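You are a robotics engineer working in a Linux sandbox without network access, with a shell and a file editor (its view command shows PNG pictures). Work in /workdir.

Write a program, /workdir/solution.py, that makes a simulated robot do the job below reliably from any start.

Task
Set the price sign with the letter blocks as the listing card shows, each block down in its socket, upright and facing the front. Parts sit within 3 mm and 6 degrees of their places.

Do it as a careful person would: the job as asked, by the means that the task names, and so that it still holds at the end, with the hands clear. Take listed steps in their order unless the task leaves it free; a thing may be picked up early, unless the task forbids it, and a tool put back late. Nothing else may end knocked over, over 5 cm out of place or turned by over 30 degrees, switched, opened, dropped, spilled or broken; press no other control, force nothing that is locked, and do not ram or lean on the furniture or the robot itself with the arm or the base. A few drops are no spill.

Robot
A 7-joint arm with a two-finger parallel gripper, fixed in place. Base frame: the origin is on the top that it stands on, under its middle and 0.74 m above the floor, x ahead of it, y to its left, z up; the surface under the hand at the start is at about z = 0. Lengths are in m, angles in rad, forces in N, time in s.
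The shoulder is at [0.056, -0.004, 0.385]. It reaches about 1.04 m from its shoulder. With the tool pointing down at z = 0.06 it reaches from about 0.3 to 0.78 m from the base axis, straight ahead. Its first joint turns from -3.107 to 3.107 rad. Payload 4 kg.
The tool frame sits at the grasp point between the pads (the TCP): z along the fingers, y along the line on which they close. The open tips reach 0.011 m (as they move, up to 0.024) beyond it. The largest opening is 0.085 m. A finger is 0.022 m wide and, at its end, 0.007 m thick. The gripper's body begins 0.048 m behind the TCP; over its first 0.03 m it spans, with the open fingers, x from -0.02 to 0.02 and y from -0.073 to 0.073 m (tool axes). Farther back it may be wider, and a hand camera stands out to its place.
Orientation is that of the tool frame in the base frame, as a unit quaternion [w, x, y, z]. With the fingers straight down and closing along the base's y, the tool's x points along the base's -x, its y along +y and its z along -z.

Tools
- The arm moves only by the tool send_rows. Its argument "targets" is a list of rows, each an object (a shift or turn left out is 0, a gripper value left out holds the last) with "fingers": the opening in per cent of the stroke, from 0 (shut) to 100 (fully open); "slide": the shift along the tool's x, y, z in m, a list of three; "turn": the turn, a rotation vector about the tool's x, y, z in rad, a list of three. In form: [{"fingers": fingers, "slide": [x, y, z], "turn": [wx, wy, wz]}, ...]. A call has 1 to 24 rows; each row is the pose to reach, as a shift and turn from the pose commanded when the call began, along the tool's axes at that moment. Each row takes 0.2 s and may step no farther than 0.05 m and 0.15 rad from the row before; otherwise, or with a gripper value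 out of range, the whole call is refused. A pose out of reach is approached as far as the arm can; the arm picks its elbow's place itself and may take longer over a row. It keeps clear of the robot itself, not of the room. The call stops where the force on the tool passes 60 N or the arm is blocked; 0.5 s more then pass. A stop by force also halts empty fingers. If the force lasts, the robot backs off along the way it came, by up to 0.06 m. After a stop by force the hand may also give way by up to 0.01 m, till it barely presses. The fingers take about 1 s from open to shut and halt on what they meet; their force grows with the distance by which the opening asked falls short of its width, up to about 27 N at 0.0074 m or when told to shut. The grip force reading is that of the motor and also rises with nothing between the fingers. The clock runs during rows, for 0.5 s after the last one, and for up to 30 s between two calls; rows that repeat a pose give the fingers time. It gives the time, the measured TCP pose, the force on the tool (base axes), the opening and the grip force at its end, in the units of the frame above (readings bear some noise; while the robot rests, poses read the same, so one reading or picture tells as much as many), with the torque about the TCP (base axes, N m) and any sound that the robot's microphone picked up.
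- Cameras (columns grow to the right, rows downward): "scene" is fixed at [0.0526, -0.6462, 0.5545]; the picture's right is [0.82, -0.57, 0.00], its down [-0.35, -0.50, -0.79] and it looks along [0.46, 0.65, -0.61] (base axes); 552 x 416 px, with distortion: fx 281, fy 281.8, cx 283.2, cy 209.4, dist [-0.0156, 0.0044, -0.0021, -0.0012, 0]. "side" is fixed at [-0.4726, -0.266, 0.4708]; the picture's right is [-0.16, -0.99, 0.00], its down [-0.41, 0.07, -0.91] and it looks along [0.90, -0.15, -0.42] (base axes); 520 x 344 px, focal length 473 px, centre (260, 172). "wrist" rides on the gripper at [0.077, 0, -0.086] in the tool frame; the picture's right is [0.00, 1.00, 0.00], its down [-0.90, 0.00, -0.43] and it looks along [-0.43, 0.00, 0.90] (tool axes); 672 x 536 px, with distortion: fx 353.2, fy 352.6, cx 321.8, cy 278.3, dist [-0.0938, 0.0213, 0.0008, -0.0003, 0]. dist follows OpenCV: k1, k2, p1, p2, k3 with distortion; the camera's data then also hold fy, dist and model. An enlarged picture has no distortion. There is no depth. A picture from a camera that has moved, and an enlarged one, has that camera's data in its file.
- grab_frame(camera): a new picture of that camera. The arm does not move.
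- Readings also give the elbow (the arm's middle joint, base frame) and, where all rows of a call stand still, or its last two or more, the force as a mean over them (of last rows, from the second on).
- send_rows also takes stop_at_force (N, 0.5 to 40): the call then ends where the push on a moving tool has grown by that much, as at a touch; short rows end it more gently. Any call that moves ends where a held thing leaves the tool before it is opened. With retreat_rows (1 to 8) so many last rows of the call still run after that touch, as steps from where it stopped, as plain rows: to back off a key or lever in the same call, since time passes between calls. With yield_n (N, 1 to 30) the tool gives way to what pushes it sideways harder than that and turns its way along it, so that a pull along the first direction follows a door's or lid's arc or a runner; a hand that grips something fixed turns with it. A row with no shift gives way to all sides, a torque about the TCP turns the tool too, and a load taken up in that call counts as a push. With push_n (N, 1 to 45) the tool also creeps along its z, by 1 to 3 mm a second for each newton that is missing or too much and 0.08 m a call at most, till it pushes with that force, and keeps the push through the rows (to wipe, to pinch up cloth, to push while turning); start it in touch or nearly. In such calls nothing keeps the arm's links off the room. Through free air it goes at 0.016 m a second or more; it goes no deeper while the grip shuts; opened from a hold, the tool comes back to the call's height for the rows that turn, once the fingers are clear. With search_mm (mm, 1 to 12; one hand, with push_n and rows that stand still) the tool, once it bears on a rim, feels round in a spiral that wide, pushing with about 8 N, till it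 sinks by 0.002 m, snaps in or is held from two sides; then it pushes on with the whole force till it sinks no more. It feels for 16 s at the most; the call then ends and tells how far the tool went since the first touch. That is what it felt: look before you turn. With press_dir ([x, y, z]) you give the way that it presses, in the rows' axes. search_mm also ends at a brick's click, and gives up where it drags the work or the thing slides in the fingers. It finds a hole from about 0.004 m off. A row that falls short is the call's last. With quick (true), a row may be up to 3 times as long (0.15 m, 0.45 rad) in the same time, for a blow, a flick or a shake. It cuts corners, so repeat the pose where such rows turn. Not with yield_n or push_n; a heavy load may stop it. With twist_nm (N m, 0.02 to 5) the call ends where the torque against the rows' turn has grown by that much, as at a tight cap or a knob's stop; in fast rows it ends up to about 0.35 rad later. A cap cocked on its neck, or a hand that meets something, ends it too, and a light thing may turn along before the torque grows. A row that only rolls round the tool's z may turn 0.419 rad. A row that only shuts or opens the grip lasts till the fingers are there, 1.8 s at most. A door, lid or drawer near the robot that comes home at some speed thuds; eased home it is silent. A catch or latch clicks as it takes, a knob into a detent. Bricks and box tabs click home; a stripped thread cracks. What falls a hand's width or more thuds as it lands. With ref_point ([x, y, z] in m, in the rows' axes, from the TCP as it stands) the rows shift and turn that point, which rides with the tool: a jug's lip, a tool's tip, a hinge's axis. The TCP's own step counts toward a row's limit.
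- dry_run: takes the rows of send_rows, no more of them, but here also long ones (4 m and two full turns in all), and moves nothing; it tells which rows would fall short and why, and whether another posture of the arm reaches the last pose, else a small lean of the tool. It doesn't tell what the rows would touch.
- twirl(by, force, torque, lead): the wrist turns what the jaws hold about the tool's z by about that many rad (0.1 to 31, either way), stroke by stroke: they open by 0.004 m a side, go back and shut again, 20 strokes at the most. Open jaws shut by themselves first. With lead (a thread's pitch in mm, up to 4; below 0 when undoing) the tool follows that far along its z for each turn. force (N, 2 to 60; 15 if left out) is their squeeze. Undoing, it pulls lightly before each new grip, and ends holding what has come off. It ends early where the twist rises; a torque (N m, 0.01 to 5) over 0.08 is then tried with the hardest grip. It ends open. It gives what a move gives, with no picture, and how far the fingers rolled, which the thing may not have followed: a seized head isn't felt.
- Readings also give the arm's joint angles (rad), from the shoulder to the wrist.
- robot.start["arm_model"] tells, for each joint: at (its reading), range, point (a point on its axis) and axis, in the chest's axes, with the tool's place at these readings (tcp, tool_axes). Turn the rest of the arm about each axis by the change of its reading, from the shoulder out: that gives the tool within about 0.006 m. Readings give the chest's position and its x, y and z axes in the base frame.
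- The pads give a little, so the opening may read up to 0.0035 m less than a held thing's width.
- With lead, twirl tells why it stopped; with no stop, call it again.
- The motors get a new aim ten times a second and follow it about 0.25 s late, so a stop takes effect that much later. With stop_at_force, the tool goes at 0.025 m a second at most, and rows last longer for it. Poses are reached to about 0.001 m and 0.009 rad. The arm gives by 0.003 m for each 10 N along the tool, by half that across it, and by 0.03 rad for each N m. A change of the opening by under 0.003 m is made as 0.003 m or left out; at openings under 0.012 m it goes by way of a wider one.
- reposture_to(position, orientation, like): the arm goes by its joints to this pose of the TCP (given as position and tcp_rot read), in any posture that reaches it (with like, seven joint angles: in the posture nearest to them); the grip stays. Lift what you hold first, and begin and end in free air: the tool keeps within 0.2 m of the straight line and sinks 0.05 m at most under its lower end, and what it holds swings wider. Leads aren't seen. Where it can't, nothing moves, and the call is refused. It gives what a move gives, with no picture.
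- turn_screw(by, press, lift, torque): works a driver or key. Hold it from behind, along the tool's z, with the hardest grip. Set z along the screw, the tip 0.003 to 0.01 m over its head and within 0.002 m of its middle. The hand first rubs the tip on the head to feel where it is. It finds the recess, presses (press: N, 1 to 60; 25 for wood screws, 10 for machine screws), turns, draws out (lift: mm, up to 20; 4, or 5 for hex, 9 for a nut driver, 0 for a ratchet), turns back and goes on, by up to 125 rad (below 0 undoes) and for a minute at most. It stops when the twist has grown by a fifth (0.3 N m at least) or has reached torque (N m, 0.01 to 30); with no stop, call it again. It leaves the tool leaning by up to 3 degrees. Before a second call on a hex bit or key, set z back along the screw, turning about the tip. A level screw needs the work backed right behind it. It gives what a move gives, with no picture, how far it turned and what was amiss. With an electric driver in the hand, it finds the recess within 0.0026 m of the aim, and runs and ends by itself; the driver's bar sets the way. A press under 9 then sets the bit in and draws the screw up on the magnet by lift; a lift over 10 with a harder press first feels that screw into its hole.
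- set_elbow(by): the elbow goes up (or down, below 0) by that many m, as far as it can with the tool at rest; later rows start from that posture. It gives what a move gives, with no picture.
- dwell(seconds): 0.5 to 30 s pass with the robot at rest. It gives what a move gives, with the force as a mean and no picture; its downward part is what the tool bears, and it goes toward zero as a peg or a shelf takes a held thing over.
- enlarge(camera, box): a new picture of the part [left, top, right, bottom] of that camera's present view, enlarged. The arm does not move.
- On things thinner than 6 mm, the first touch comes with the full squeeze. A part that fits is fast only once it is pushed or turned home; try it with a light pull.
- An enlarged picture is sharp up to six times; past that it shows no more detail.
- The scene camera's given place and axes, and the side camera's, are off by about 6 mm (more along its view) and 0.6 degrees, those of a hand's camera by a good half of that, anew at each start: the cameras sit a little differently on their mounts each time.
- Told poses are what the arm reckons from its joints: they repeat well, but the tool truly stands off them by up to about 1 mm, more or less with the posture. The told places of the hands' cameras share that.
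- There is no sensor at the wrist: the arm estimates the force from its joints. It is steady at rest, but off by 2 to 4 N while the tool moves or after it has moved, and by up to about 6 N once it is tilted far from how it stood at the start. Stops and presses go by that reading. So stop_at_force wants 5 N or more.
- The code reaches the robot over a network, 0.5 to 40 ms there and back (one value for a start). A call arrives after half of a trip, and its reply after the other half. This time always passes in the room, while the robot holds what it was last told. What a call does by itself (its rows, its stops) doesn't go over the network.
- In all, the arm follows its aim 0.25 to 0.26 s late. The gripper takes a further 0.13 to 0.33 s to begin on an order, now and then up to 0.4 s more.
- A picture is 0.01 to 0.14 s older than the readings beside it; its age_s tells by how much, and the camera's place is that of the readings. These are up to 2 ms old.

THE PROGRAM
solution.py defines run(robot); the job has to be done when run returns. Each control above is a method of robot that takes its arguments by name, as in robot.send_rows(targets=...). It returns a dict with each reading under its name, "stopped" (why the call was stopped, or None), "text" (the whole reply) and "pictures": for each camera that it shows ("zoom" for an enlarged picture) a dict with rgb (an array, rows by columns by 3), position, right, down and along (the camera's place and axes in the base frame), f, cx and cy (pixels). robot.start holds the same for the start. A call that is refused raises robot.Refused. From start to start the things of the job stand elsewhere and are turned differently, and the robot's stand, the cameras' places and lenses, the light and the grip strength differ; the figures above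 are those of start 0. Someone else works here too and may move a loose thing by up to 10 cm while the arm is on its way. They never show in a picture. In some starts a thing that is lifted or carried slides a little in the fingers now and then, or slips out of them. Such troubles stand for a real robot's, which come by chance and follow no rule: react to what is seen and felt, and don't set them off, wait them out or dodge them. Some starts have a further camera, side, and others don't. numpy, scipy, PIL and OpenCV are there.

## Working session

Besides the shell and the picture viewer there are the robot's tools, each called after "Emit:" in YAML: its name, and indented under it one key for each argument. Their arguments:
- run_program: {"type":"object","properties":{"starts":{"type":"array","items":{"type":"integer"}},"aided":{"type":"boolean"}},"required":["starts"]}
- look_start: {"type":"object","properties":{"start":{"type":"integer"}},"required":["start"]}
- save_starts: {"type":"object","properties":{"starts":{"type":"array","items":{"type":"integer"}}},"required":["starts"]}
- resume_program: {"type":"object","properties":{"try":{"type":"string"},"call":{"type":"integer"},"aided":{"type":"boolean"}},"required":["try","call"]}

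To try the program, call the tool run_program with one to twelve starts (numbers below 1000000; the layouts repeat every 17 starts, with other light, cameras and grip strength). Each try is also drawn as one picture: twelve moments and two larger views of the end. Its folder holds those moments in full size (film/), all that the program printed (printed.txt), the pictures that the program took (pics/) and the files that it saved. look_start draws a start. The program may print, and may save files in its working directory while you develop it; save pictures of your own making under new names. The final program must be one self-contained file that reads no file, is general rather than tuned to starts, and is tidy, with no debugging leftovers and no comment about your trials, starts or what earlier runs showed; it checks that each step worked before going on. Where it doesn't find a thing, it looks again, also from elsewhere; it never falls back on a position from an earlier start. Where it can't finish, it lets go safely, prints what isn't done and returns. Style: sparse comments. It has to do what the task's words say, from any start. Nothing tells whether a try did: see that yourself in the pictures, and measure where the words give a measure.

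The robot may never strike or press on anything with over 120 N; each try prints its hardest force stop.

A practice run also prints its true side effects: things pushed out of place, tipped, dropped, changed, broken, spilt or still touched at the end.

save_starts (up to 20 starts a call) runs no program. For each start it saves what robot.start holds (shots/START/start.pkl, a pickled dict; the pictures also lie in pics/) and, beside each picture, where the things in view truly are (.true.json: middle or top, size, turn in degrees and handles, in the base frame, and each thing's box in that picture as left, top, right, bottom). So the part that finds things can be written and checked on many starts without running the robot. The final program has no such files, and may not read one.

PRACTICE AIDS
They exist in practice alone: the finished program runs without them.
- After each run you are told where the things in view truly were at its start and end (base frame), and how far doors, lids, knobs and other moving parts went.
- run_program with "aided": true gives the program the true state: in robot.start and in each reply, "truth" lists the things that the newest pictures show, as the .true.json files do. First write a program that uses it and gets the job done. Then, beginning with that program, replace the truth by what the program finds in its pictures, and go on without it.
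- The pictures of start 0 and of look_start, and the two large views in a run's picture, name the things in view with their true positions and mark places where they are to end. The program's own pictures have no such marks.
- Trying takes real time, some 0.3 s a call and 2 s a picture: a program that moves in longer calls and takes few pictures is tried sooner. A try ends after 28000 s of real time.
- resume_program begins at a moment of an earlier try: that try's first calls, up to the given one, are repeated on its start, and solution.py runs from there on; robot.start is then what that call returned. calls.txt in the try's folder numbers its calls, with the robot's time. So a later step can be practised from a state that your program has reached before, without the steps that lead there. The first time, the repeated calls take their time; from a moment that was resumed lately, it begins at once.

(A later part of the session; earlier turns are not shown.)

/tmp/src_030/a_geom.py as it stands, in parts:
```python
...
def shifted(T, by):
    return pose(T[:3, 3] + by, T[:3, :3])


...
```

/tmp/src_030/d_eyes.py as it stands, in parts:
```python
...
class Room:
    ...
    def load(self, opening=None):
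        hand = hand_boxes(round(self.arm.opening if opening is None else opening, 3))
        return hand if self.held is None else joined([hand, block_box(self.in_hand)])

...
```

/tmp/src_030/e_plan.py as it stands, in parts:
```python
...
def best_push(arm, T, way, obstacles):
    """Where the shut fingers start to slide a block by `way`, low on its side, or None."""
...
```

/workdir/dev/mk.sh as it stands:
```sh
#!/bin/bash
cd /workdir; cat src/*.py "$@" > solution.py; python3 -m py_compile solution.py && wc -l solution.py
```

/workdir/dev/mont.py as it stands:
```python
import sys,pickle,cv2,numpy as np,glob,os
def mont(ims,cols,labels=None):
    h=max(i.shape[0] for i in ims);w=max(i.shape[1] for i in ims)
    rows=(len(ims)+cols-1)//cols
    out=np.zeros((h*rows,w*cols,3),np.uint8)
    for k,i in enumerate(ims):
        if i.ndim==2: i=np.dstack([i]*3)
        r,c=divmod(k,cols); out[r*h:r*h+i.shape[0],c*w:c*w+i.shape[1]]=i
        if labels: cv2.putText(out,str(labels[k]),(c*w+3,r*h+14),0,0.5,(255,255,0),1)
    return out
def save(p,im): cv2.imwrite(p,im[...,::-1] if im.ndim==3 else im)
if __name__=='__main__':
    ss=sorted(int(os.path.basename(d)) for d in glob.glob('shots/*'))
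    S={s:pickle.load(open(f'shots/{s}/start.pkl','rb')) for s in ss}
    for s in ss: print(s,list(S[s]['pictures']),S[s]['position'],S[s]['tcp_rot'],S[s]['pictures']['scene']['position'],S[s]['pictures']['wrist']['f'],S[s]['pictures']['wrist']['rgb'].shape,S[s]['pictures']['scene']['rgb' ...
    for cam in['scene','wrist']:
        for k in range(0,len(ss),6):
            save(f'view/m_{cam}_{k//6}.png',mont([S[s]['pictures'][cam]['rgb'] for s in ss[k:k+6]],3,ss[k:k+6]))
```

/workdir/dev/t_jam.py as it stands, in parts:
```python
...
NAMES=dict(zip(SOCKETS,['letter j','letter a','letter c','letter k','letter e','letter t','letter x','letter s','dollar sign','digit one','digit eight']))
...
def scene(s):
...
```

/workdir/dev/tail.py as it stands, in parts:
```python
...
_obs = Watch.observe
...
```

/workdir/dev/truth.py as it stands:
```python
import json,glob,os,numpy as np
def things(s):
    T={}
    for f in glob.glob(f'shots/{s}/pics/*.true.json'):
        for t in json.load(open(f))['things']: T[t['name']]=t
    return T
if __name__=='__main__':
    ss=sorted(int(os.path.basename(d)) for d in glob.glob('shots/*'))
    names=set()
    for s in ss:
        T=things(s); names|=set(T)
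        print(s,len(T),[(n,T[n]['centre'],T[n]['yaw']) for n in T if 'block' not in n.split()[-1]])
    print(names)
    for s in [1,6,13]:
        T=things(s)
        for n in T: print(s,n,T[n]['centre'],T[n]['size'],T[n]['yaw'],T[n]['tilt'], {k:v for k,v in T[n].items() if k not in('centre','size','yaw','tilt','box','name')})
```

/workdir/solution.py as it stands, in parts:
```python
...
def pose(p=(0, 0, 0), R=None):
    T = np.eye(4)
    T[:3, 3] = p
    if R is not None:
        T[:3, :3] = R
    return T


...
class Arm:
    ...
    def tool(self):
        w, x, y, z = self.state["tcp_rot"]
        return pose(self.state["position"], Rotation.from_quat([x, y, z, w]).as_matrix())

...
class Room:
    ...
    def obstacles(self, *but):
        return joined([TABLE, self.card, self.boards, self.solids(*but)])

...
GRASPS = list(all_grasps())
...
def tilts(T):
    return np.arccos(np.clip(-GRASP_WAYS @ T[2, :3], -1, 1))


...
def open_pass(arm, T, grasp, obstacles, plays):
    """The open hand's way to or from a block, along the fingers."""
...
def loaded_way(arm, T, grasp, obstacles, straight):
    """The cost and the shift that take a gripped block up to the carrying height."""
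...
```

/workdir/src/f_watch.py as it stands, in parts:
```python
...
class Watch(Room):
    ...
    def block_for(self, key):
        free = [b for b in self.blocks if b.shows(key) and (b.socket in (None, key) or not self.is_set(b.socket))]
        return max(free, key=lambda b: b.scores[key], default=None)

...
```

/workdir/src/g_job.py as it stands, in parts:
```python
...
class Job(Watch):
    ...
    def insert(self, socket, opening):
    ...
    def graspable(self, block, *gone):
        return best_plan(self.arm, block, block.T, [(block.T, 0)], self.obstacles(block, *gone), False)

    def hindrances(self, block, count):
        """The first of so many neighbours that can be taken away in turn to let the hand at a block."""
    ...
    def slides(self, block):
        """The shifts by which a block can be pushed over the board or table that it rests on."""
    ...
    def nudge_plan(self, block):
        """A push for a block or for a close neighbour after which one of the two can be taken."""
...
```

```bash
cd /workdir; grep -v "hold d\|  pre\|note_spares\|release off" runs/031_start51/log.txt | cut -c1-200 | head -120; grep -c "NO PRINT" runs/031_*/log.txt
```

```text
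  24.4 #14 find_sign -> ([307.6, -372.4, -0.0], np.float64(-41.4), [1.3, 0.2, 1.4])
  32.0 #24 observe [513.7, -485.4, 48.0] gone [] new ?~(515,-487,27)0.76 X~(562,-528,27)1.00 8~(427,-493,27)1.00 A(468,-446,27)1.00 T(474,-534,27)1.00 ?~(521,-575,27)0.55 1(602,-481,27)0.99 ?~(509,-39
  41.2 #30 observe [161.5, -146.2, 48.0] gone [] new J(165,-142,27)1.00 ?~(119,-100,27)0.00 E(77,-146,27)1.00 ?~(123,-188,27)0.69 K(252,-138,27)1.00 ?~(211,-184,27)0.65 $~(168,-230,27)0.99 S~(161,-54,
  46.0 #33 survey -> [([513.7, -485.4], [97.1, 96.8], 139), ([161.5, -146.2], [97.2, 96.9], 137)]
  51.3 #36 examine $ $ [168.1, -229.3, 27.0] -> $ True 0.99 True
  64.9 #43 examine 8 8 [428.0, -491.1, 27.0] -> 8 True 1.0 True
  75.7 #46 STRAIGHTEN [-0.728, 0.834, -0.185, 1.71, 1.223, 0.714, 1.033] -> [-1.044, 0.461, 0.225, 1.447, -0.105, 1.248, 0.091]
  75.7 #47 pick 1 to [319, -428, 29] up c0.71 tilt 7>7 roll 1>112 w24
  98.8 #61 STOP 9: touch F [-1.7, 0.7, 2.0] [317.2, -429.7, 56.6]
 101.7 #65 pick J to [274, -298, 51] up c1.05 tilt 23>23 roll 9>10 w24
 107.8 #67 observe [165.4, -141.3, 27.0] gone [] new ?~(136,-115,27)0.00
 117.6 #74   sign True [0.8, 1.1, -0.1] 2.2
 125.0 #80 STOP 4: touch F [-1.3, 0.1, 1.1] [280.5, -301.9, 86.7]
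 128.1 #81 PUSH None [280.4, -301.7, 75.8] [-4.1, 2.9, 10.5]
 131.3 #85 pick S to [252, -368, 29] up c1.82 tilt 30>30 roll -7>15 w24
 135.8 #87 observe [161.2, -54.1, 27.0] gone [('?', [135.8, -115.4, 27.0])] new 
 139.3 #89 STOP 6: touch F [-0.8, 0.9, 0.9] [173.9, -66.8, 62.0]
 139.3 #89 STUCK step the fingers met something
 141.0 #91 pick X to [230, -348, 29] up c0.85 tilt 7>7 roll 5>25 w24
 166.0 #105 STOP 9: touch F [-1.5, 0.5, 1.2] [228.1, -345.9, 55.7]
 169.9 #108 LEAN X [-3.0, 0.0, 0.0]
 172.7 #111 inspect 
 177.4 #114   sign True [0.1, -1.2, -0.5] 1.3
 177.4 #114 observe [307.6, -371.8, 0.4] gone [('X', [229.0, -348.7, 28.9])] new ?~_(229,-351,34)0.68
 177.4 #114   NOT DOWN [229.0, -348.7, 28.9]
 180.7 #117   NOT DOWN [229.0, -348.7, 28.9]
 185.2 #120 observe [307.6, -373.5, 0.2] gone [('?', [228.5, -351.1, 34.1])] new ?~_(228,-350,34)0.69
 185.2 #120   NOT DOWN [229.0, -348.7, 28.9]
 185.2 #120 search X
 185.2 #120 comb ([229.0, -347.0], True, {})
 189.0 #123   sign True [0.8, 1.4, 0.3] 2.9
 193.6 #126   sign True [0.3, -0.9, 0.9] -3.1
 193.6 #126 observe [228.9, -347.4, 48.0] gone [('?', [231.0, -349.4, 35.1])] new ?~_(234,-344,34)0.48
 201.0 #130   sign True [-0.8, 0.7, -1.4] -1.7
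 201.0 #130   leaning [232.5, -350.4, 31.8] tilt 67 ('letter x block', [-0.5, 0.6, 0.8], 65)
 201.0 #130 search -> True
 217.4 #133 examine X X [231.8, -349.7, 32.3] -> X True 0.99 True
 222.3 #136 free_spot -> [165.2, -471.9, 0.0]
 222.3 #137 pick X to [165, -472, 19] up c3.01 tilt 22>45 roll 17>108 w24
 244.2 #148 STOP 6: touch F [-0.2, -0.4, 2.0] [150.7, -472.0, 44.4]
 247.0 #152 pick X to [229, -348, 29] up c0.14 tilt 0>0 roll -9>-68 w24
 271.2 #166 STOP 9: touch F [-0.5, 0.0, 2.5] [229.0, -347.4, 55.1]
 275.1 #169 LEAN X [0.0, -2.0, 0.0]
 278.0 #172 inspect 
 280.1 #175   sign True [0.1, -1.2, -0.3] 2.6
 280.1 #175 observe [307.5, -371.5, 0.2] gone [('X', [228.9, -348.4, 28.9])] new 
 280.1 #175   NOT DOWN [228.9, -348.4, 28.9]
 283.4 #178   NOT DOWN [228.9, -348.4, 28.9]
 287.8 #181 observe [307.9, -373.4, -0.1] gone [] new ?~(228,-349,29)0.68
 287.8 #181   NOT DOWN [228.9, -348.4, 28.9]
 287.8 #181 search X
 287.8 #181 comb ([229.0, -347.0], True, {})
 291.6 #184   sign True [0.6, 1.2, 0.3] 1.7
 296.1 #187   sign True [0.5, -1.0, 0.7] -1.6
 296.1 #187 observe [228.9, -347.0, 48.0] gone [('?', [229.4, -348.4, 29.7])] new 
 303.6 #191   sign True [-0.9, 1.2, -1.1] -3.7
 303.6 #191   leaning [231.7, -344.4, 31.1] tilt 68 ('letter x block', [-1.3, 0.6, 0.1], 66)
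 303.6 #191 search -> True
 320.2 #194 free_spot -> [193.7, -498.2, -0.0]
 320.2 #195 pick X to [194, -498, 19] up c2.58 tilt 16>52 roll -82>-73 w24
 340.4 #206 STOP 6: touch F [-1.8, 0.8, 0.9] [178.1, -499.8, 41.6]
 343.2 #210 pick X to [229, -347, 29] up c0.35 tilt 0>0 roll -13>22 w24
 371.5 #229 pick $ to [296, -407, 29] up c1.13 tilt 8>7 roll -60>17 w24
 396.3 #243 STOP 9: touch F [-1.3, 1.3, 1.3] [297.3, -408.5, 55.2]
 400.2 #246 LEAN $ [-2.0, 0.0, 0.0]
 400.2 #246   (silent)
 403.0 #250 pick 8 to [341, -448, 29] up c0.34 tilt 0>0 roll 10>16 w24
 423.4 #264 STOP 9: touch F [-0.6, 1.1, 2.9] [340.2, -448.0, 55.3]
 426.3 #268 pick K to [340, -358, 51] up c0.44 tilt 8>7 roll -5>9 w24
 439.6 #277   sign True [1.2, -0.1, -0.3] 1.5
 447.0 #282 STOP 9: touch F [-0.2, 1.0, 1.2] [343.3, -358.3, 76.8]
 449.8 #286 pick A to [296, -318, 51] up c0.01 tilt 0>0 roll 5>12 w24
 469.9 #300 STOP 9: touch F [0.1, 0.8, 1.9] [296.6, -316.4, 77.2]
 472.9 #304 pick C to [319, -337, 51] up c0.24 tilt 0>0 roll -88>11 w24
 495.6 #318 STOP 9: touch F [-0.8, 1.0, 2.1] [319.7, -338.1, 76.9]
 498.4 #322 pick T to [387, -397, 51] up c0.01 tilt 0>0 roll 11>9 w24
 518.1 #336 STOP 9: touch F [-1.7, 0.5, 1.3] [386.2, -397.7, 77.4]
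 523.8 #342 free_spot -> [194.1, -501.0, 0.0]
 523.8 #343 pick E to [194, -501, 19] up c3.64 tilt 52>53 roll -17>-72 w24
 530.9 #345 observe [77.6, -145.4, 27.0] gone [] new ?~(114,-51,27)0.00
 547.3 #354 STOP 7: touch F [-1.1, 0.3, 2.5] [173.4, -502.3, 35.6]
 550.1 #358 pick E to [363, -378, 51] up c0.32 tilt 0>0 roll -102>10 w24
 572.3 #372 STOP 9: touch F [-1.0, 0.4, 1.8] [363.4, -377.6, 77.1]
 577.8 #378 free_spot -> [194.5, -500.7, 0.0]
 577.8 #379 pick S to [194, -501, 19] up c2.68 tilt 45>45 roll -5>57 w24
 585.3 #381 observe [161.1, -54.2, 27.0] gone [('g', [125.4, -91.0, 27.0]), ('S', [161.1, -54.2, 27.0]), ('?', [114.2, -50.6, 27.0])] new S$~(133,-67,27)0.95 ?~(121,-99,27)0.89
 585.3 #381 STUCK step the block is no longer where it was
 587.2 #382 search g
 587.2 #382 comb ([125.0, -91.0], True, {})
 589.4 #385 observe [125.4, -91.0, 48.0] gone [('d', [127.0, -183.7, 27.0])] new d(123,-187,27)1.00
 614.6 #398 examine g ? [119.3, -100.0, 27.0] -> g True 0.99 True
 614.6 #398 search -> True
 619.8 #401 free_spot -> [194.5, -500.7, 0.0]
 619.8 #401 nudge_plan -> ('S', None)
 619.8 #401 nudge -> (False, [('S', [133.0, -66.0, 27.0], -46, np.True_), ('g', [119.3, -100.0, 27.0], 140, np.True_)])
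 631.7 #405 STUCK step no grasp for the block
 637.5 #408 free_spot -> [194.5, -500.7, 0.0]
 637.5 #408 nudge_plan -> ('S', None)
 637.5 #408 nudge -> (False, [('S', [133.8, -66.6, 27.0], -44, np.True_), ('g', [120.3, -100.4, 27.0], 139, np.True_)])
 647.3 #411 STUCK step no grasp for the block
 651.1 #414 free_spot -> [194.5, -500.7, 0.0]
 651.1 #414 nudge_plan -> ('S', None)
 651.1 #414 nudge -> (False, [('S', [133.9, -65.6, 27.0], -46, np.True_), ('g', [120.1, -99.4, 27.0], 140, np.True_)])
 661.0 #417 STUCK step no grasp for the block
 665.1 #420 free_spot -> [194.5, -500.7, 0.0]
 665.1 #420 nudge_plan -> ('S', None)
 665.1 #420 nudge -> (False, [('S', [133.5, -65.9, 27.0], -45, np.True_), ('g', [119.9, -99.5, 27.0], 138, np.True_)])
 676.9 #424 STUCK step no grasp for the block
 682.8 #427 free_spot -> [194.5, -500.7, 0.0]
 682.8 #427 nudge_plan -> ('S', None)
 682.8 #427 nudge -> (False, [('S', [134.0, -66.4, 27.0], -43, np.True_), ('g', [120.4, -100.1, 27.0], 139, np.True_)])
 692.5 #430 STUCK step no grasp for the block
 696.3 #433 free_spot -> [194.5, -500.7, 0.0]
 696.3 #433 nudge_plan -> ('S', None)
 696.3 #433 nudge -> (False, [('S', [133.7, -65.8, 27.0], -47, np.True_), ('g', [120.4, -100.1, 27.0], 139, np.True_)])
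 707.7 #437 STUCK step no grasp for the block
 712.6 #440 free_spot -> [194.5, -500.7, 0.0]
 712.6 #440 nudge_plan -> ('S', None)
 712.6 #440 nudge -> (False, [('S', [133.7, -66.4, 27.0], -45, np.True_), ('g', [119.9, -100.0, 27.0], 140, np.True_)])
 722.3 #443 STUCK step no grasp for the block
runs/031_start34/log.txt:0
runs/031_start37/log.txt:1
runs/031_start48/log.txt:2
runs/031_start51/log.txt:0
runs/031_start62/log.txt:1
```

```bash
cd /workdir; cat src/e_plan.py src/c_arm.py
```

```text
# ---------------------------------------------------------------- choosing a grasp

HOVER = 0.065
CARRY = 0.085
MARGIN = 0.006
STANDOFF = 0.004
PICK_TILT, TABLE_TILT, SOCKET_TILT = 1.15, 0.95, 0.65
HEADINGS = 8

Grasp = namedtuple("Grasp", "pose width cost")
Pass = namedtuple("Pass", "cost tool opening")
Plan = namedtuple("Plan", "cost grasp pick lift target put")


def all_grasps():
    """Tool poses in a block's frame, leaning about the line on which the fingers close."""
    closings = [(turn(UP * k * np.pi / 2), 0.024, (0.01, 0.003, -0.008)) for k in range(4)]
    closings += [(turn(EX * k * np.pi / 2), 0.038, (0,)) for k in (-1, 1)]
    for (base, width, heights), lean in itertools.product(closings, np.arange(-24, 24) * np.pi / 24):
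        R = base @ turn(EY * lean) @ FINGERS_DOWN
        for height, (depth, cost) in itertools.product(heights, ((0.008, 0), (0.004, 0.2), (0, 0.5))):
            yield Grasp(pose(UP * height + R[:, 2] * (depth - tip_reach(width)), R), width, cost + (width > 0.03))


GRASPS = list(all_grasps())
GRASP_WAYS = np.array([grasp.pose[:3, 2] for grasp in GRASPS])
GRASP_COSTS = np.array([grasp.cost for grasp in GRASPS])


def tilts(T):
    return np.arccos(np.clip(-GRASP_WAYS @ T[2, :3], -1, 1))


def backed_off(tool, distance=HOVER):
    return shifted(tool, -tool[:3, 2] * distance)


def tightness(gap):
    return 3 * max(1 - gap / MARGIN, 0) ** 2 if gap > 0.001 else np.inf


def sweep_gap(boxes, tool, way, obstacles):
    steps = np.append(np.arange(0, norm(way), 0.012), norm(way))
    return clearance(joined(placed(boxes, shifted(tool, unit(way) * s)) for s in steps), obstacles, MARGIN)


def strain(arm, *tools):
    if not all(arm.reaches(T) for T in tools):
        return np.inf
    return max(30 * max(0.03 - arm.slack(T), 0) + 0.05 * arm.roll(T) ** 2 + 2 * max(0.1 - arm.bend(T), 0)
               for T in tools)


def open_pass(arm, T, grasp, obstacles, plays):
    """The open hand's way to or from a block, along the fingers."""
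    tool = T @ grasp.pose
    cost = strain(arm, tool, backed_off(tool))
    if cost == np.inf:
        return Pass(cost, tool, 0)
    shut = clearance(placed(hand_boxes(grasp.width), tool), obstacles, MARGIN)
    options = []
    for k, play in enumerate(plays):
        gap = min(shut, sweep_gap(hand_boxes(grasp.width + play), tool, -tool[:3, 2] * HOVER, obstacles))
        options.append(Pass(cost + 0.3 * k + tightness(gap), tool, grasp.width + play))
        if gap >= shut:
            break
    return min(options, key=lambda p: p.cost)


def loaded_way(arm, T, grasp, obstacles, straight):
    """The cost and the shift that take a gripped block up to the carrying height."""
    tool, rise = T @ grasp.pose, max(CARRY - underside(T), 0.02)
    touching = clearance(block_box(T), obstacles, MARGIN)
    options = []
    for k, slant in enumerate((0,) if straight else (0, 0.5, 1)):
        way = UP * (1 - slant) - tool[:3, 2] * slant
        way = way * rise / way[2]
        cost = strain(arm, shifted(tool, way)) + 0.05 * k
        if cost < np.inf and (slant == 0 or sweep_gap(block_box(T), pose(way / 4), way * 0.75, obstacles)
                              > min(touching + 0.004, 0.004)):
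            cost += tightness(sweep_gap(hand_boxes(grasp.width), tool, way, obstacles))
            options.append((cost, way))
    return min(options, key=lambda o: o[0], default=(np.inf, None))


def best_plan(arm, block, start, targets, obstacles, to_socket):
    """The best way to take a block from a pose to one of the (pose, cost) targets, or None."""
    shunned, seated = (block.shunned, block.socket) if start is block.T else ([], None)
    here = tilts(start)
    options = []
    for k, (target, extra) in enumerate(targets):
        there = tilts(target)
        rough = GRASP_COSTS + here + 1.5 * there + extra
        steep = (here < PICK_TILT) & (there < (SOCKET_TILT if to_socket else TABLE_TILT))
        options += [(rough[g], g, k) for g in np.flatnonzero(steep)]

    @functools.cache
    def take(g):
        if (to_socket and GRASPS[g].width > 0.03) or any(apart(start @ GRASPS[g].pose, T)[1] < 0.2 for T in shunned):
            return np.inf, None, None
        pick = open_pass(arm, start, GRASPS[g], obstacles, (0.016, 0.009))
        cost, way = loaded_way(arm, start, GRASPS[g], obstacles, seated) if pick.cost < np.inf else (0, None)
        return pick.cost + cost, pick, way

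    best = None
    for rough, g, k in sorted(options):
        if best and rough >= best.cost:
            break
        grasp, target = GRASPS[g], targets[k][0]
        cost, pick, lift = take(g)
        if rough + cost < (best.cost if best else np.inf):
            put = open_pass(arm, target, grasp, obstacles, (0.009,))
            if put.cost < np.inf:
                cost += rough + put.cost + loaded_way(arm, target, grasp, obstacles, True)[0]
                if cost < (best.cost if best else np.inf):
                    best = Plan(cost, grasp, pick, lift, target, put)
    return best


def best_push(arm, T, way, obstacles):
    """Where the shut fingers start to slide a block by `way`, low on its side, or None."""
    hand, ahead, options = hand_boxes(0), unit(way), []
    if sweep_gap(block_box(shifted(T, UP * 0.004)), np.eye(4), way, obstacles) < 0.0005:
        return None
    near_side = T[:3, 3] - ahead * (np.abs(ahead @ T[:3, :3]) @ BLOCK) + UP * (underside(T) - T[2, 3])
    across, stroke = np.cross(ahead, UP), way + ahead * STANDOFF
    for lean, roll, aside, height in itertools.product(np.arange(7) * np.pi / 24, (0, np.pi), (0, -0.003, 0.003),
                                                       (0.004, 0.009)):
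        R = turn(across * lean) @ tool_turn(np.arctan2(way[1], way[0]) + roll, np.zeros(3))
        tips = (near_side + across * aside - ahead * (STANDOFF + 0.011 * np.cos(lean))
                + UP * (height + 0.011 * np.sin(lean)))
        tool = pose(tips - R[:, 2] * tip_reach(0), R)
        cost = lean + 100 * (abs(aside) + height) + strain(arm, tool, backed_off(tool), shifted(tool, stroke))
        if cost < np.inf:
            sweeps = (tool, -R[:, 2] * HOVER), (tool, stroke), (shifted(tool, way), -R[:, 2] * HOVER)
            options.append((cost + tightness(min(sweep_gap(hand, *sweep, obstacles) for sweep in sweeps)), tool))
    cost, tool = min(options, key=lambda o: o[0], default=(np.inf, None))
    return tool if cost < np.inf else None


def resting_poses(spot, yaw):
    """Ways to set a block down on a spot: standing, then lying on each side, at each heading."""
    turns = [np.eye(3)] + [LYING @ turn(UP * k * np.pi / 2) for k in range(4)]
    for R, k in itertools.product(turns, range(HEADINGS)):
        T = pose(spot, turn(UP * (yaw + k * 2 * np.pi / HEADINGS)) @ R)
        yield shifted(T, UP * (spot[2] - underside(T)))


# ---------------------------------------------------------------- the arm

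def tool_turn(yaw, tilt):
    return turn(tilt) @ turn(UP * yaw) @ FINGERS_DOWN


def yaw_and_tilt(R):
    axis = np.cross(-UP, R[:, 2])
    tilt = unit(axis) * np.arctan2(norm(axis), -R[2, 2])
    return heading(turn(-tilt) @ R), tilt


def percent(opening):
    return float(np.clip(100 * opening / STROKE, 0, 100))


class Arm:
    def __init__(self, robot):
        self.robot = robot
        self.state = robot.start
        self.aim = self.tool
        model = robot.start["arm_model"]
        joints = np.array(model["point"]) + robot.start["chest position"]
        self.shoulder = np.array([joints[0, 0], joints[0, 1], joints[1, 2]])
        self.wrist_back = norm(np.array(model["tcp"]) - model["point"][5])
        self.upper, self.fore = norm(joints[3] - joints[1]), norm(joints[5] - joints[3])
        self.nearest = abs(self.upper + self.fore * np.exp(1j * model["range"][3][1]))

    @property
    def tool(self):
        w, x, y, z = self.state["tcp_rot"]
        return pose(self.state["position"], Rotation.from_quat([x, y, z, w]).as_matrix())

    @property
    def opening(self):
        return float(np.clip(self.state["opening"], 0, STROKE))

    def bearing(self, point):
        return np.arctan2(*(point - self.shoulder)[1::-1])

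    def wrist(self, T):
        return T[:3, 3] - T[:3, 2] * self.wrist_back - self.shoulder

    def roll(self, T):
        """The hand's turn from the middle of its last joint, where the camera is on the far side."""
        return wrap(yaw_and_tilt(T[:3, :3])[0] - self.bearing(self.shoulder + self.wrist(T)))

    def bend(self, T):
        """The hand's angle inward from the line of the forearm. Near zero the wrist may flip over."""
        out = self.wrist(T)
        cosine = (out @ out + self.fore ** 2 - self.upper ** 2) / (2 * norm(out) * self.fore)
        forearm = np.arctan2(out[2], norm(out[:2])) - np.arccos(np.clip(cosine, -1, 1))
        return forearm - np.arctan2(T[2, 2], T[:2, 2] @ unit(out[:2]))

    def slack(self, T):
        """How far the wrist is from the inner or outer end of its reach."""
        distance = norm(self.wrist(T))
        return min(distance - self.nearest, self.upper + self.fore - distance)

    def reaches(self, T):
        return self.slack(T) > 0.012 and abs(self.roll(T)) < 2.5

    def into_reach(self, T):
        for _ in range(20):
            if self.slack(T) > 0.01:
                break
            out = self.wrist(T)
            T = shifted(T, unit(out * [1, 1, 0]) * (0.005 if norm(out) < self.nearest + 0.1 else -0.005))
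        return T

    def twisted(self):
        joints = self.state["joint angles"]
        return max(abs(joints[2]), abs(joints[4]) - 0.3) > 0.9

    def line(self, A, B, stride=0.04, ease=True):
        """Poses from A to B that never roll the hand through the end of its last joint."""
        (yaw_a, tilt_a), (yaw_b, tilt_b) = yaw_and_tilt(A[:3, :3]), yaw_and_tilt(B[:3, :3])
        swing = wrap(yaw_b - yaw_a)
        if abs(swing) > 1:
            rolled = self.roll(B) - self.roll(A)
            swing = rolled + wrap(swing - rolled)
        length = max(norm(B[:3, 3] - A[:3, 3]) / stride, (abs(swing) + norm(tilt_b - tilt_a)) / 0.135)
        count = max(1, int(np.ceil(length)))
        steps = np.ones(count)
        if ease and length > 1:
            steps = np.concatenate([[0.5], np.ones(max(count - 1, 1)), [0.5]])
        return [pose(A[:3, 3] + (B[:3, 3] - A[:3, 3]) * t,
                     tool_turn(yaw_a + swing * t, tilt_a + (tilt_b - tilt_a) * t))
                for t in np.cumsum(steps) / steps.sum()]

    def rows(self, poses):
        rows, last = [], np.zeros(3)
        for T in poses:
            step = inv(self.aim) @ T
            short = turn_vector(step[:3, :3])
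            last = min((short, short - 2 * np.pi * unit(short)), key=lambda v: norm(v - last))
            rows.append({"slide": step[:3, 3].tolist(), "turn": last.tolist()})
        return rows

    def can_follow(self, *ways):
        poses = [way[k] for way in ways for k in np.unique(np.linspace(len(way) - 1, 0, 24 // len(ways)).astype(int))]
        try:
            return "fall short" not in self.robot.dry_run(targets=self.rows(poses))["text"]
        except self.robot.Refused:
            return True

    def follow(self, poses, opening=None, **options):
        """Runs through the poses; gives why the arm stopped, or None."""
        poses = [T for A, B in itertools.pairwise([self.aim, *poses])
                 for T in ([B] if np.less(apart(A, B), (0.048, 0.145)).all() else self.line(A, B, ease=False))]
        for first in range(0, len(poses), 20):
            part = poses[first:first + 20]
            rows = self.rows(part)
            if opening is not None:
                rows = [dict(row, fingers=percent(opening)) for row in rows]
            self.state = self.robot.send_rows(targets=rows, **options)
            self.aim = part[-1]
            distance, angle = apart(self.tool, self.aim)
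            if self.state["stopped"] or "push_n" in options or distance > 0.004 or angle > 0.03:
                self.aim = self.tool
            if self.state["stopped"] or distance > 0.008 or angle > 0.06:
                return self.state["stopped"] or "fell short"
        return None

    def move(self, T, stride=0.04, **options):
        return self.follow(self.line(self.aim, T, stride) + [T], **options)

    def grip(self, opening):
        self.follow([self.aim], opening)

    def unwind(self):
        """Turns the camera outward and brings the joints to the middle of their ranges."""
        bearing = self.bearing(self.aim[:3, 3])
        x, y, z, w = Rotation.from_matrix(tool_turn(bearing, np.zeros(3))).as_quat()
        self.state = self.robot.reposture_to(position=self.aim[:3, 3].tolist(), orientation=[w, x, y, z],
                                             like=[bearing, 0.4, 0, 1.7, 0, 1.0, 0])
        self.aim = self.tool
```

View /workdir/runs/031_start51/film.png

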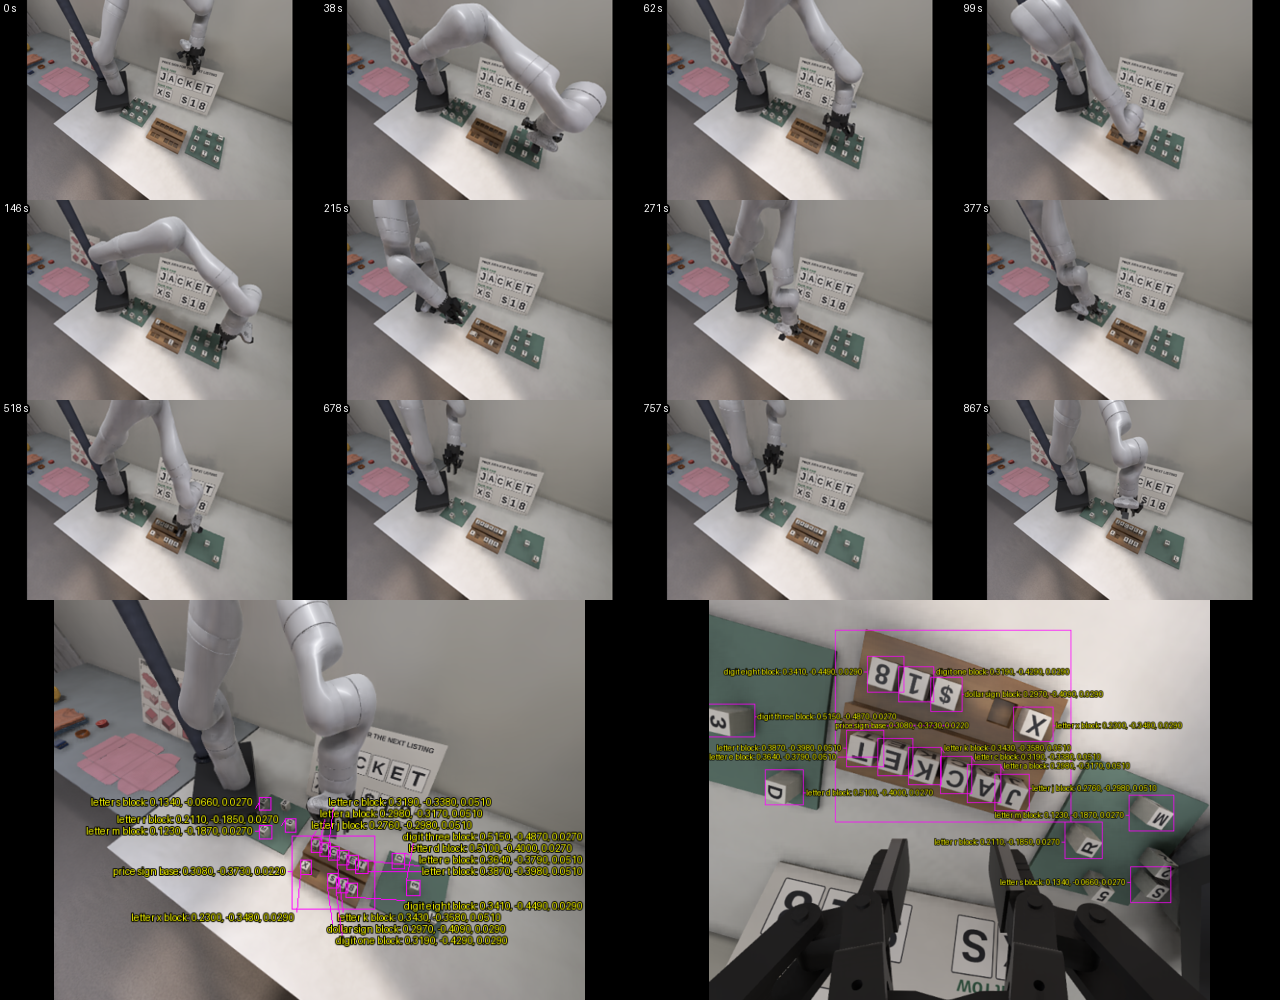

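```bash
cd /workdir; cat dev/t_jam.py; ls runs/031_start51/*.pkl | tr '\n' ' '; ls runs/031_start51 shots; ls runs/031_start51/pics | tail -30 | tr '\n' ' '
```

```text
import sys,time,pickle; sys.path.insert(0,'dev'); sys.path.insert(0,'.')
from solution import *
from truth import things
import multiprocessing as mp
NAMES=dict(zip(SOCKETS,['letter j','letter a','letter c','letter k','letter e','letter t','letter x','letter s','dollar sign','digit one','digit eight']))
TXT=dict(zip(SOCKETS,'JACKETXS$18'))
GRID=[{'letter s':(-1,1,0),'digit five':(0,1,0),'letter k':(1,1,0),'letter n':(-1,0,0),'letter j':(0,0,0),'letter r':(1,0,-90),'letter e':(-1,-1,-90),'letter m':(0,-1,0),'dollar sign':(1,-1,-90)},
      {'letter d':(-1,1,90),'letter c':(0,1,-90),'digit one':(1,1,-90),'letter a':(-1,0,0),'digit three':(0,0,90),'letter x':(1,0,0),'digit eight':(-1,-1,0),'letter t':(0,-1,0),'letter l':(1,-1,0)}]
def scene(s):
    class R:
        start=pickle.load(open(f'shots/{s}/start.pkl','rb')); Refused=RuntimeError
    job=Job(R); tr=things(s); P=lambda t:pose(t['centre'],turn(UP*np.radians(t['yaw'])))
    job.sign=sign=shifted(P(tr['price sign base']),-UP*.022)
    job.card=card_boxes(sign@pose([0,0.19,0]))
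    B={}; boards=[]
    for g in GRID:
        kn=[n for n in g if n+' block' in tr]
        a=np.array([complex(*g[n][:2]) for n in kn]); b=np.array([complex(*tr[n+' block']['centre'][:2]) for n in kn])
        k,c=np.linalg.lstsq(np.stack([a,np.ones_like(a)],1),b,rcond=None)[0]
        boards.append(box([c.real,c.imag,0],[.098,.098,BOARD_TOP],turn(UP*np.angle(k))))
        for n in g:
            z=k*complex(*g[n][:2])+c
            B[n]=Block(P(tr[n+' block']) if n in kn else pose([z.real,z.imag,.027],turn(UP*(np.angle(k)+np.radians(g[n][2])))))
    job.boards=joined(boards); job.blocks=list(B.values())
    keys={n:k for k,n in NAMES.items()}
    for i,(n,b) in enumerate(B.items()):
        key=keys.get(n,('spare',i)); job.glyphs[key]=None; b.scores={key:1.0}; b.sure=True; b.name=TXT.get(key,n.split()[-1].lower())
        if n not in keys: job.homes[key]=b.T
    return job,B
def case(a):
    s,key,ang,dist=a
    job,B=scene(s); b=B[NAMES[key]]
    b.T=shifted(b.T,turn(UP*ang)@EX*dist)
    if clearance(block_box(b.T),job.solids(b))<0.001: return None
    at=np.round(b.T[:2,3]*1e3).tolist()
    near=[k for k in SOCKETS if apart(B[NAMES[k]].T,b.T)[0]<0.058]
    for k in SOCKETS:
        if k not in near: job.blocks.remove(B[NAMES[k]])
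    spot=carry(job.sign,[0,-.14,0]); moved=[]
    def can(k):
        x=job.block_for(k); return (k in SOCKETS and job.direct_plan(k,x)) or job.stopover_plan(k,x,spot)
    for _ in range(8):
        if not near: break
        k=next((k for k in near if can(k)),None)
        if k is None:
            x=job.block_for(near[0])
            k=next((o for o in job.hindrances(x,1) if can(o)),None)
            if k is None:
                t=time.time(); p=job.nudge_plan(x)
                if p:
                    p[0].T=shifted(p[0].T,p[1]); moved.append('push %s %.0f lean %.0f (%.0fs)'%(p[0].name,norm(p[1])*1e3,np.degrees(np.arccos(-p[2][2,2])),time.time()-t)); continue
                k=next((o for o in job.hindrances(x,2) if can(o)),None)
            if k is None:
                near.append(near.pop(0)); moved.append('none')
                if moved.count('none')>=len(near): break
                continue
            moved.append(job.block_for(k).name)
        else: near.remove(k)
        job.blocks.remove(job.block_for(k))
    return s,TXT[key],round(np.degrees(ang)),'JAM' if near else 'aside' if moved else 'ok',[TXT[k] for k in near],moved,at
if __name__=='__main__':
    dist=float(sys.argv[1]); rng=np.random.default_rng(0)
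    cases=[(s,k,(i+rng.random())*np.pi/6,dist) for s in sys.argv[3:] for k in SOCKETS for i in range(12)]
    cases=[c for c in cases if TXT[c[1]] in sys.argv[2]]
    with mp.Pool() as p: res=[r for r in p.imap(case,cases,4) if r]
    print(Counter(r[3] for r in res)); print(Counter((r[3],r[1]) for r in res if r[3]!='ok'))
    for r in res:
        if r[3]!='ok': print(r)
runs/031_start51/024_obs.pkl runs/031_start51/027_obs.pkl runs/031_start51/030_obs.pkl runs/031_start51/033_obs.pkl runs/031_start51/067_obs.pkl runs/031_start51/087_obs.pkl runs/031_start51/114_obs.pkl runs/031_start51/117_obs.pkl runs/031_start51/120_obs.pkl runs/031_start51/123_obs.pkl runs/031_start51/126_obs.pkl runs/031_start51/130_obs.pkl runs/031_start51/146_hold.pkl runs/031_start51/175_obs.pkl runs/031_start51/178_obs.pkl runs/031_start51/181_obs.pkl runs/031_start51/184_obs.pkl runs/031_start51/187_obs.pkl runs/031_start51/191_obs.pkl runs/031_start51/345_obs.pkl runs/031_start51/352_hold.pkl runs/031_start51/381_obs.pkl runs/031_start51/385_obs.pkl runs/031_start51/388_obs.pkl runs/031_start51/391_obs.pkl runs/031_start51/405_obs.pkl runs/031_start51/411_obs.pkl runs/031_start51/417_obs.pkl runs/031_start51/424_obs.pkl runs/031_start51/430_obs.pkl runs/031_start51/437_obs.pkl runs/031_start51/443_obs.pkl runs/031_start51/452_obs.pkl runs/031_start51/459_obs.pkl runs/031_start51/465_obs.pkl runs/031_start51/471_obs.pkl runs/031_start51/478_obs.pkl runs/031_start51/484_obs.pkl runs/031_start51/490_obs.pkl runs/031_start51/496_obs.pkl runs/031_start51/502_obs.pkl runs/031_start51/505_obs.pkl runs/031_start51/508_obs.pkl runs/031_start51:
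024_obs.pkl
027_obs.pkl
030_obs.pkl
033_obs.pkl
067_obs.pkl
087_obs.pkl
114_obs.pkl
117_obs.pkl
120_obs.pkl
123_obs.pkl
126_obs.pkl
130_obs.pkl
146_hold.pkl
175_obs.pkl
178_obs.pkl
181_obs.pkl
184_obs.pkl
187_obs.pkl
191_obs.pkl
345_obs.pkl
352_hold.pkl
381_obs.pkl
385_obs.pkl
388_obs.pkl
391_obs.pkl
405_obs.pkl
411_obs.pkl
417_obs.pkl
424_obs.pkl
430_obs.pkl
437_obs.pkl
443_obs.pkl
452_obs.pkl
459_obs.pkl
465_obs.pkl
471_obs.pkl
478_obs.pkl
484_obs.pkl
490_obs.pkl
496_obs.pkl
502_obs.pkl
505_obs.pkl
508_obs.pkl
calls.txt
film
film.png
log.txt
pics
printed.txt
solution.py

shots:
0
1
104
11
112
12
13
14
15
16
17
18
19
210
215
27
3
34
36
4
44
5
51
6
7
8
9
515_zoom.json 515_zoom.png 518_wrist.json 518_wrist.png 521_zoom.json 521_zoom.png 524_wrist.json 524_wrist.png 529_zoom.json 529_zoom.png 532_wrist.json 532_wrist.png 535_zoom.json 535_zoom.png 538_wrist.json 538_wrist.png 541_zoom.json 541_zoom.png 544_wrist.json 544_wrist.png 548_zoom.json 548_zoom.png 551_wrist.json 551_wrist.png 554_zoom.json 554_zoom.png 557_zoom.json 557_zoom.png 560_zoom.json 560_zoom.png 
```

```bash
cd /workdir; dev/mk.sh; time python3 dev/t_jam.py 0.03 'JACKETXS$18' 0 2>&1 | cut -c1-170; cat > /tmp/v.py <<'E'
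import sys,pickle; sys.path.insert(0,'dev'); sys.path.insert(0,'.')
from mont import *
save('view/a.png',mont([pickle.load(open(f'runs/031_start51/{n}_obs.pkl','rb'))['pic']['rgb'] for n in ('381','388','411')],3))
E
python3 /tmp/v.py
```

```text
2045 solution.py
Counter({'ok': 116, 'aside': 8, 'JAM': 8})
Counter({('JAM', 'E'): 6, ('aside', 'J'): 3, ('aside', 'X'): 2, ('JAM', 'S'): 2, ('aside', 'S'): 2, ('aside', '1'): 1})
('0', 'J', 38, 'aside', [], ['five'], [190.0, -123.0])
('0', 'J', 61, 'aside', [], ['five'], [180.0, -116.0])
('0', 'J', 90, 'aside', [], ['five'], [166.0, -112.0])
('0', 'E', 3, 'JAM', ['E'], ['none'], [108.0, -144.0])
('0', 'E', 55, 'JAM', ['E'], ['none'], [95.0, -120.0])
('0', 'E', 84, 'JAM', ['E'], ['none'], [81.0, -115.0])
('0', 'E', 97, 'JAM', ['E'], ['none'], [74.0, -115.0])
('0', 'E', 146, 'JAM', ['E'], ['none'], [53.0, -128.0])
('0', 'E', 152, 'JAM', ['E'], ['none'], [52.0, -131.0])
('0', 'X', 224, 'aside', [], ['push l 25 lean 8 (3s)'], [540.0, -549.0])
('0', 'X', 263, 'aside', [], ['l'], [558.0, -558.0])
('0', 'S', 172, 'JAM', ['S'], ['none'], [133.0, -51.0])
('0', 'S', 208, 'JAM', ['S'], ['none'], [136.0, -69.0])
('0', 'S', 239, 'aside', [], ['push n 15 lean 45 (3s)'], [148.0, -81.0])
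('0', 'S', 240, 'aside', [], ['push n 15 lean 45 (3s)'], [148.0, -81.0])
('0', '1', 225, 'aside', [], ['push X 25 lean 8 (3s)'], [582.0, -503.0])
real	1m3.840s
user	2m0.993s
sys	0m0.302s
```

View /workdir/view/a.png

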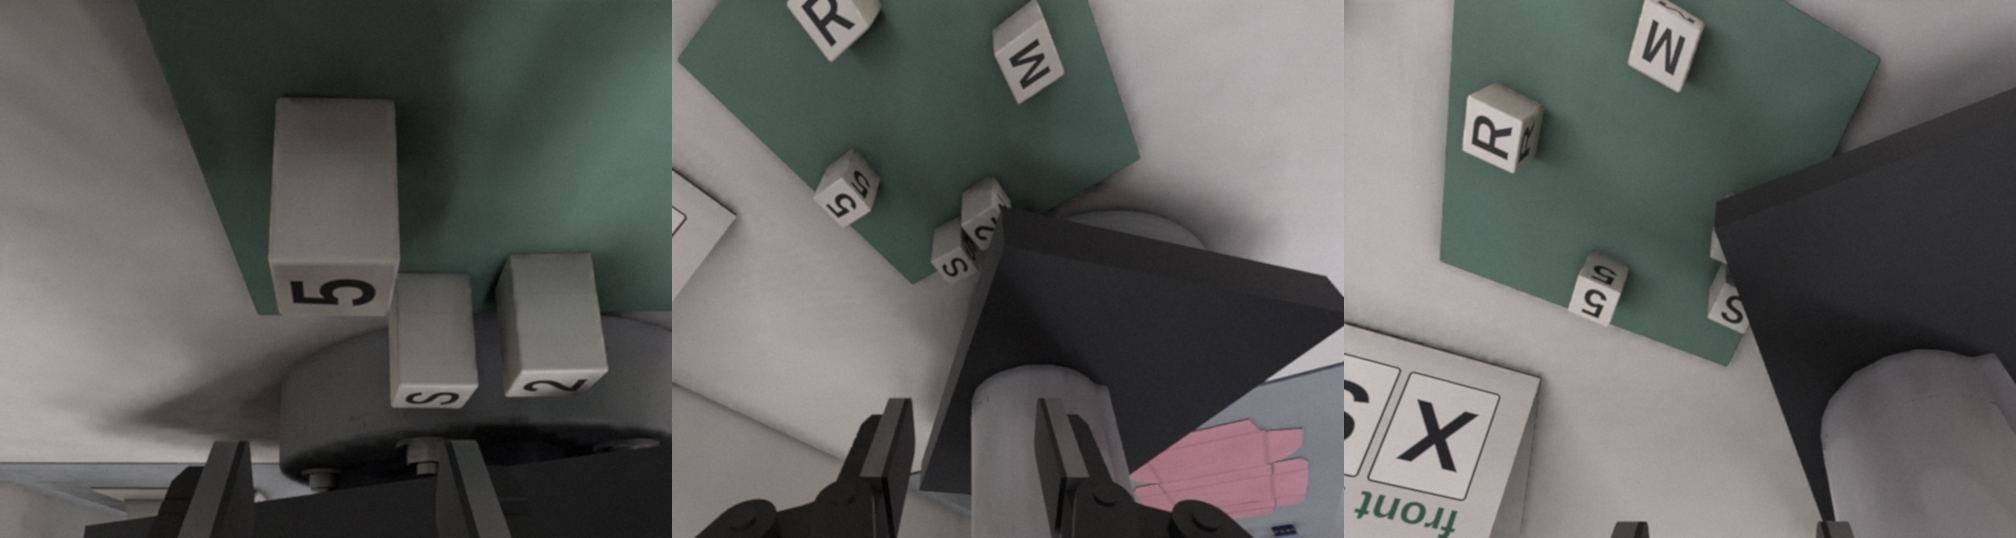

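```bash
cd /workdir; cat > dev/t_stand.py <<'E'
import sys; sys.path.insert(0,'dev')
from t_jam import *
import solution as S
for name,at in (('letter s',(134,-66)),('letter s',(133,-51)),('letter e',(108,-144)),('letter e',(95,-120)),('letter e',(81,-115)),('letter e',(74,-115)),('letter e',(53,-128))):
    job,B=scene('0'); b=B[name]; b.T=pose([at[0]/1e3,at[1]/1e3,.027],b.T[:3,:3])
    for n in NAMES.values():
        if n!=name: job.blocks.remove(B[n])
    for gone in ((),('letter n',),('letter m','digit five'),('letter n','letter m','digit five','letter r')):
        obs=job.obstacles(b,*[B[g] for g in gone]); out=[]
        t=tilts(b.T)
        for g in np.flatnonzero(t<1.5):
            p=open_pass(job.arm,b.T,GRASPS[g],obs,(0.016,0.009))
            if p.cost<np.inf:
                c,way=loaded_way(job.arm,b.T,GRASPS[g],obs,False)
                out.append((round(np.degrees(t[g])),round(np.degrees(np.arctan2(-p.tool[1,2],-p.tool[0,2]))),round(p.cost,1),round(c,1)))
        best={}
        for o in sorted(out,key=lambda o:(o[3],o[2])): best.setdefault(o[:2],o[2:])
        print(name,at,gone,sorted(best.items()))
E
python3 dev/t_stand.py | sed 's/np.float64//g'
```

```text
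letter s (134, -66) () []
letter s (134, -66) ('letter n',) [((60, -45), ((1.6), (1.0)))]
letter s (134, -66) ('letter m', 'digit five') []
letter s (134, -66) ('letter n', 'letter m', 'digit five', 'letter r') [((52, -45), ((1.6), (1.3))), ((60, -45), ((1.6), (0.2)))]
letter s (133, -51) () [((60, -45), ((2.3), (inf)))]
letter s (133, -51) ('letter n',) [((52, -45), ((2.3), (1.3))), ((60, -45), ((2.3), (inf)))]
letter s (133, -51) ('letter m', 'digit five') [((60, -45), ((2.3), (2.0)))]
letter s (133, -51) ('letter n', 'letter m', 'digit five', 'letter r') [((52, -45), ((2.3), (1.3))), ((60, -45), ((2.3), (0.4)))]
letter e (108, -144) () [((23, -43), ((1.0), (inf))), ((30, -43), ((0.4), (inf))), ((38, -43), ((0.3), (inf))), ((45, -43), ((1.1), (inf)))]
letter e (108, -144) ('letter n',) [((23, -43), ((0.7), (inf))), ((30, -43), ((0.0), (inf))), ((38, -43), ((0.0), (inf))), ((45, -43), ((0.8), (inf)))]
letter e (108, -144) ('letter m', 'digit five') [((23, -43), ((0.7), (0.5))), ((30, -43), ((0.4), (0.2))), ((38, -43), ((0.3), (0.1))), ((45, -133), ((2.0), (0.7))), ((45, -43), ((0.3), (0.1))), ((52, -133), ((0.9), (0.1))), ((52, -43), ((0.3), (0.1))), ((60, -133), ((0.2), (0.1)))]
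letter e (108, -144) ('letter n', 'letter m', 'digit five', 'letter r') [((23, -43), ((0.2), (0.3))), ((30, -43), ((0.0), (0.1))), ((38, -43), ((0.0), (0.1))), ((45, -133), ((2.0), (0.7))), ((45, -43), ((0.0), (0.1))), ((52, -133), ((0.9), (0.1))), ((52, -43), ((0.0), (0.1))), ((60, -133), ((0.2), (0.1)))]
letter e (95, -120) () []
letter e (95, -120) ('letter n',) []
letter e (95, -120) ('letter m', 'digit five') []
letter e (95, -120) ('letter n', 'letter m', 'digit five', 'letter r') [((52, -43), ((1.2), (inf)))]
letter e (81, -115) () []
letter e (81, -115) ('letter n',) []
letter e (81, -115) ('letter m', 'digit five') []
letter e (81, -115) ('letter n', 'letter m', 'digit five', 'letter r') []
letter e (74, -115) () []
letter e (74, -115) ('letter n',) []
letter e (74, -115) ('letter m', 'digit five') []
letter e (74, -115) ('letter n', 'letter m', 'digit five', 'letter r') []
letter e (53, -128) () []
letter e (53, -128) ('letter n',) []
letter e (53, -128) ('letter m', 'digit five') []
letter e (53, -128) ('letter n', 'letter m', 'digit five', 'letter r') []
```

```bash
cd /workdir; sed -i 's/np.arange(7) \* np.pi \/ 24, (0, np.pi)/np.arange(9) * np.pi \/ 24, (0, np.pi)/' src/e_plan.py; dev/mk.sh; cat > dev/t_stand2.py <<'E'
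import sys; sys.path.insert(0,'dev')
from t_jam import *
for name,at in (('letter s',(134,-66)),('letter s',(133,-51)),('letter s',(136,-69)),('letter s',(140,-75)),('letter e',(108,-144))):
    job,B=scene('0'); b=B[name]; b.T=pose([at[0]/1e3,at[1]/1e3,.027],b.T[:3,:3])
    for n in NAMES.values():
        if n!=name: job.blocks.remove(B[n])
    print(name,at,'graspable',bool(job.graspable(b)),[[job.block_for(k).name for k in job.hindrances(b,n)] for n in (1,2)])
    p=job.nudge_plan(b); print('  ',p and (p[0].name,np.round(p[1]*1e3),np.degrees(np.arccos(-p[2][2,2]))))
    n=B['letter n']
    if name=='letter s':
      for way in job.slides(n):
        tool=best_push(job.arm,n.T,way,job.obstacles(n)); T0=n.T; n.T=shifted(T0,way); g=job.graspable(b); n.T=T0
        if tool is not None or g: print('     ',np.round(way*1e3),tool is not None and round(np.degrees(np.arccos(-tool[2,2]))),g and round(g.cost,1))
    else: print({k:bool(job.graspable(B[k])) for k in ('letter m','letter n','digit five')}, bool(job.graspable(b,B['letter m'])))
E
python3 dev/t_stand2.py
```

```text
2045 solution.py
letter s (134, -66) graspable False [[], []]
   None
      [-7.  7. -0.] 38 None
      [-11.  10.  -0.] 45 None
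letter s (133, -51) graspable False [[], []]
   None
      [-7.  7. -0.] 38 None
      [-11.  10.  -0.] 45 None
letter s (136, -69) graspable False [[], []]
   None
      [-7.  7. -0.] 38 None
      [-11.  10.  -0.] 45 None
letter s (140, -75) graspable False [[], []]
   None
      [-7.  7. -0.] 38 None
      [-11.  10.  -0.] 45 None
letter e (108, -144) graspable False [[], []]
   None
{'letter m': True, 'letter n': False, 'digit five': True} False
```

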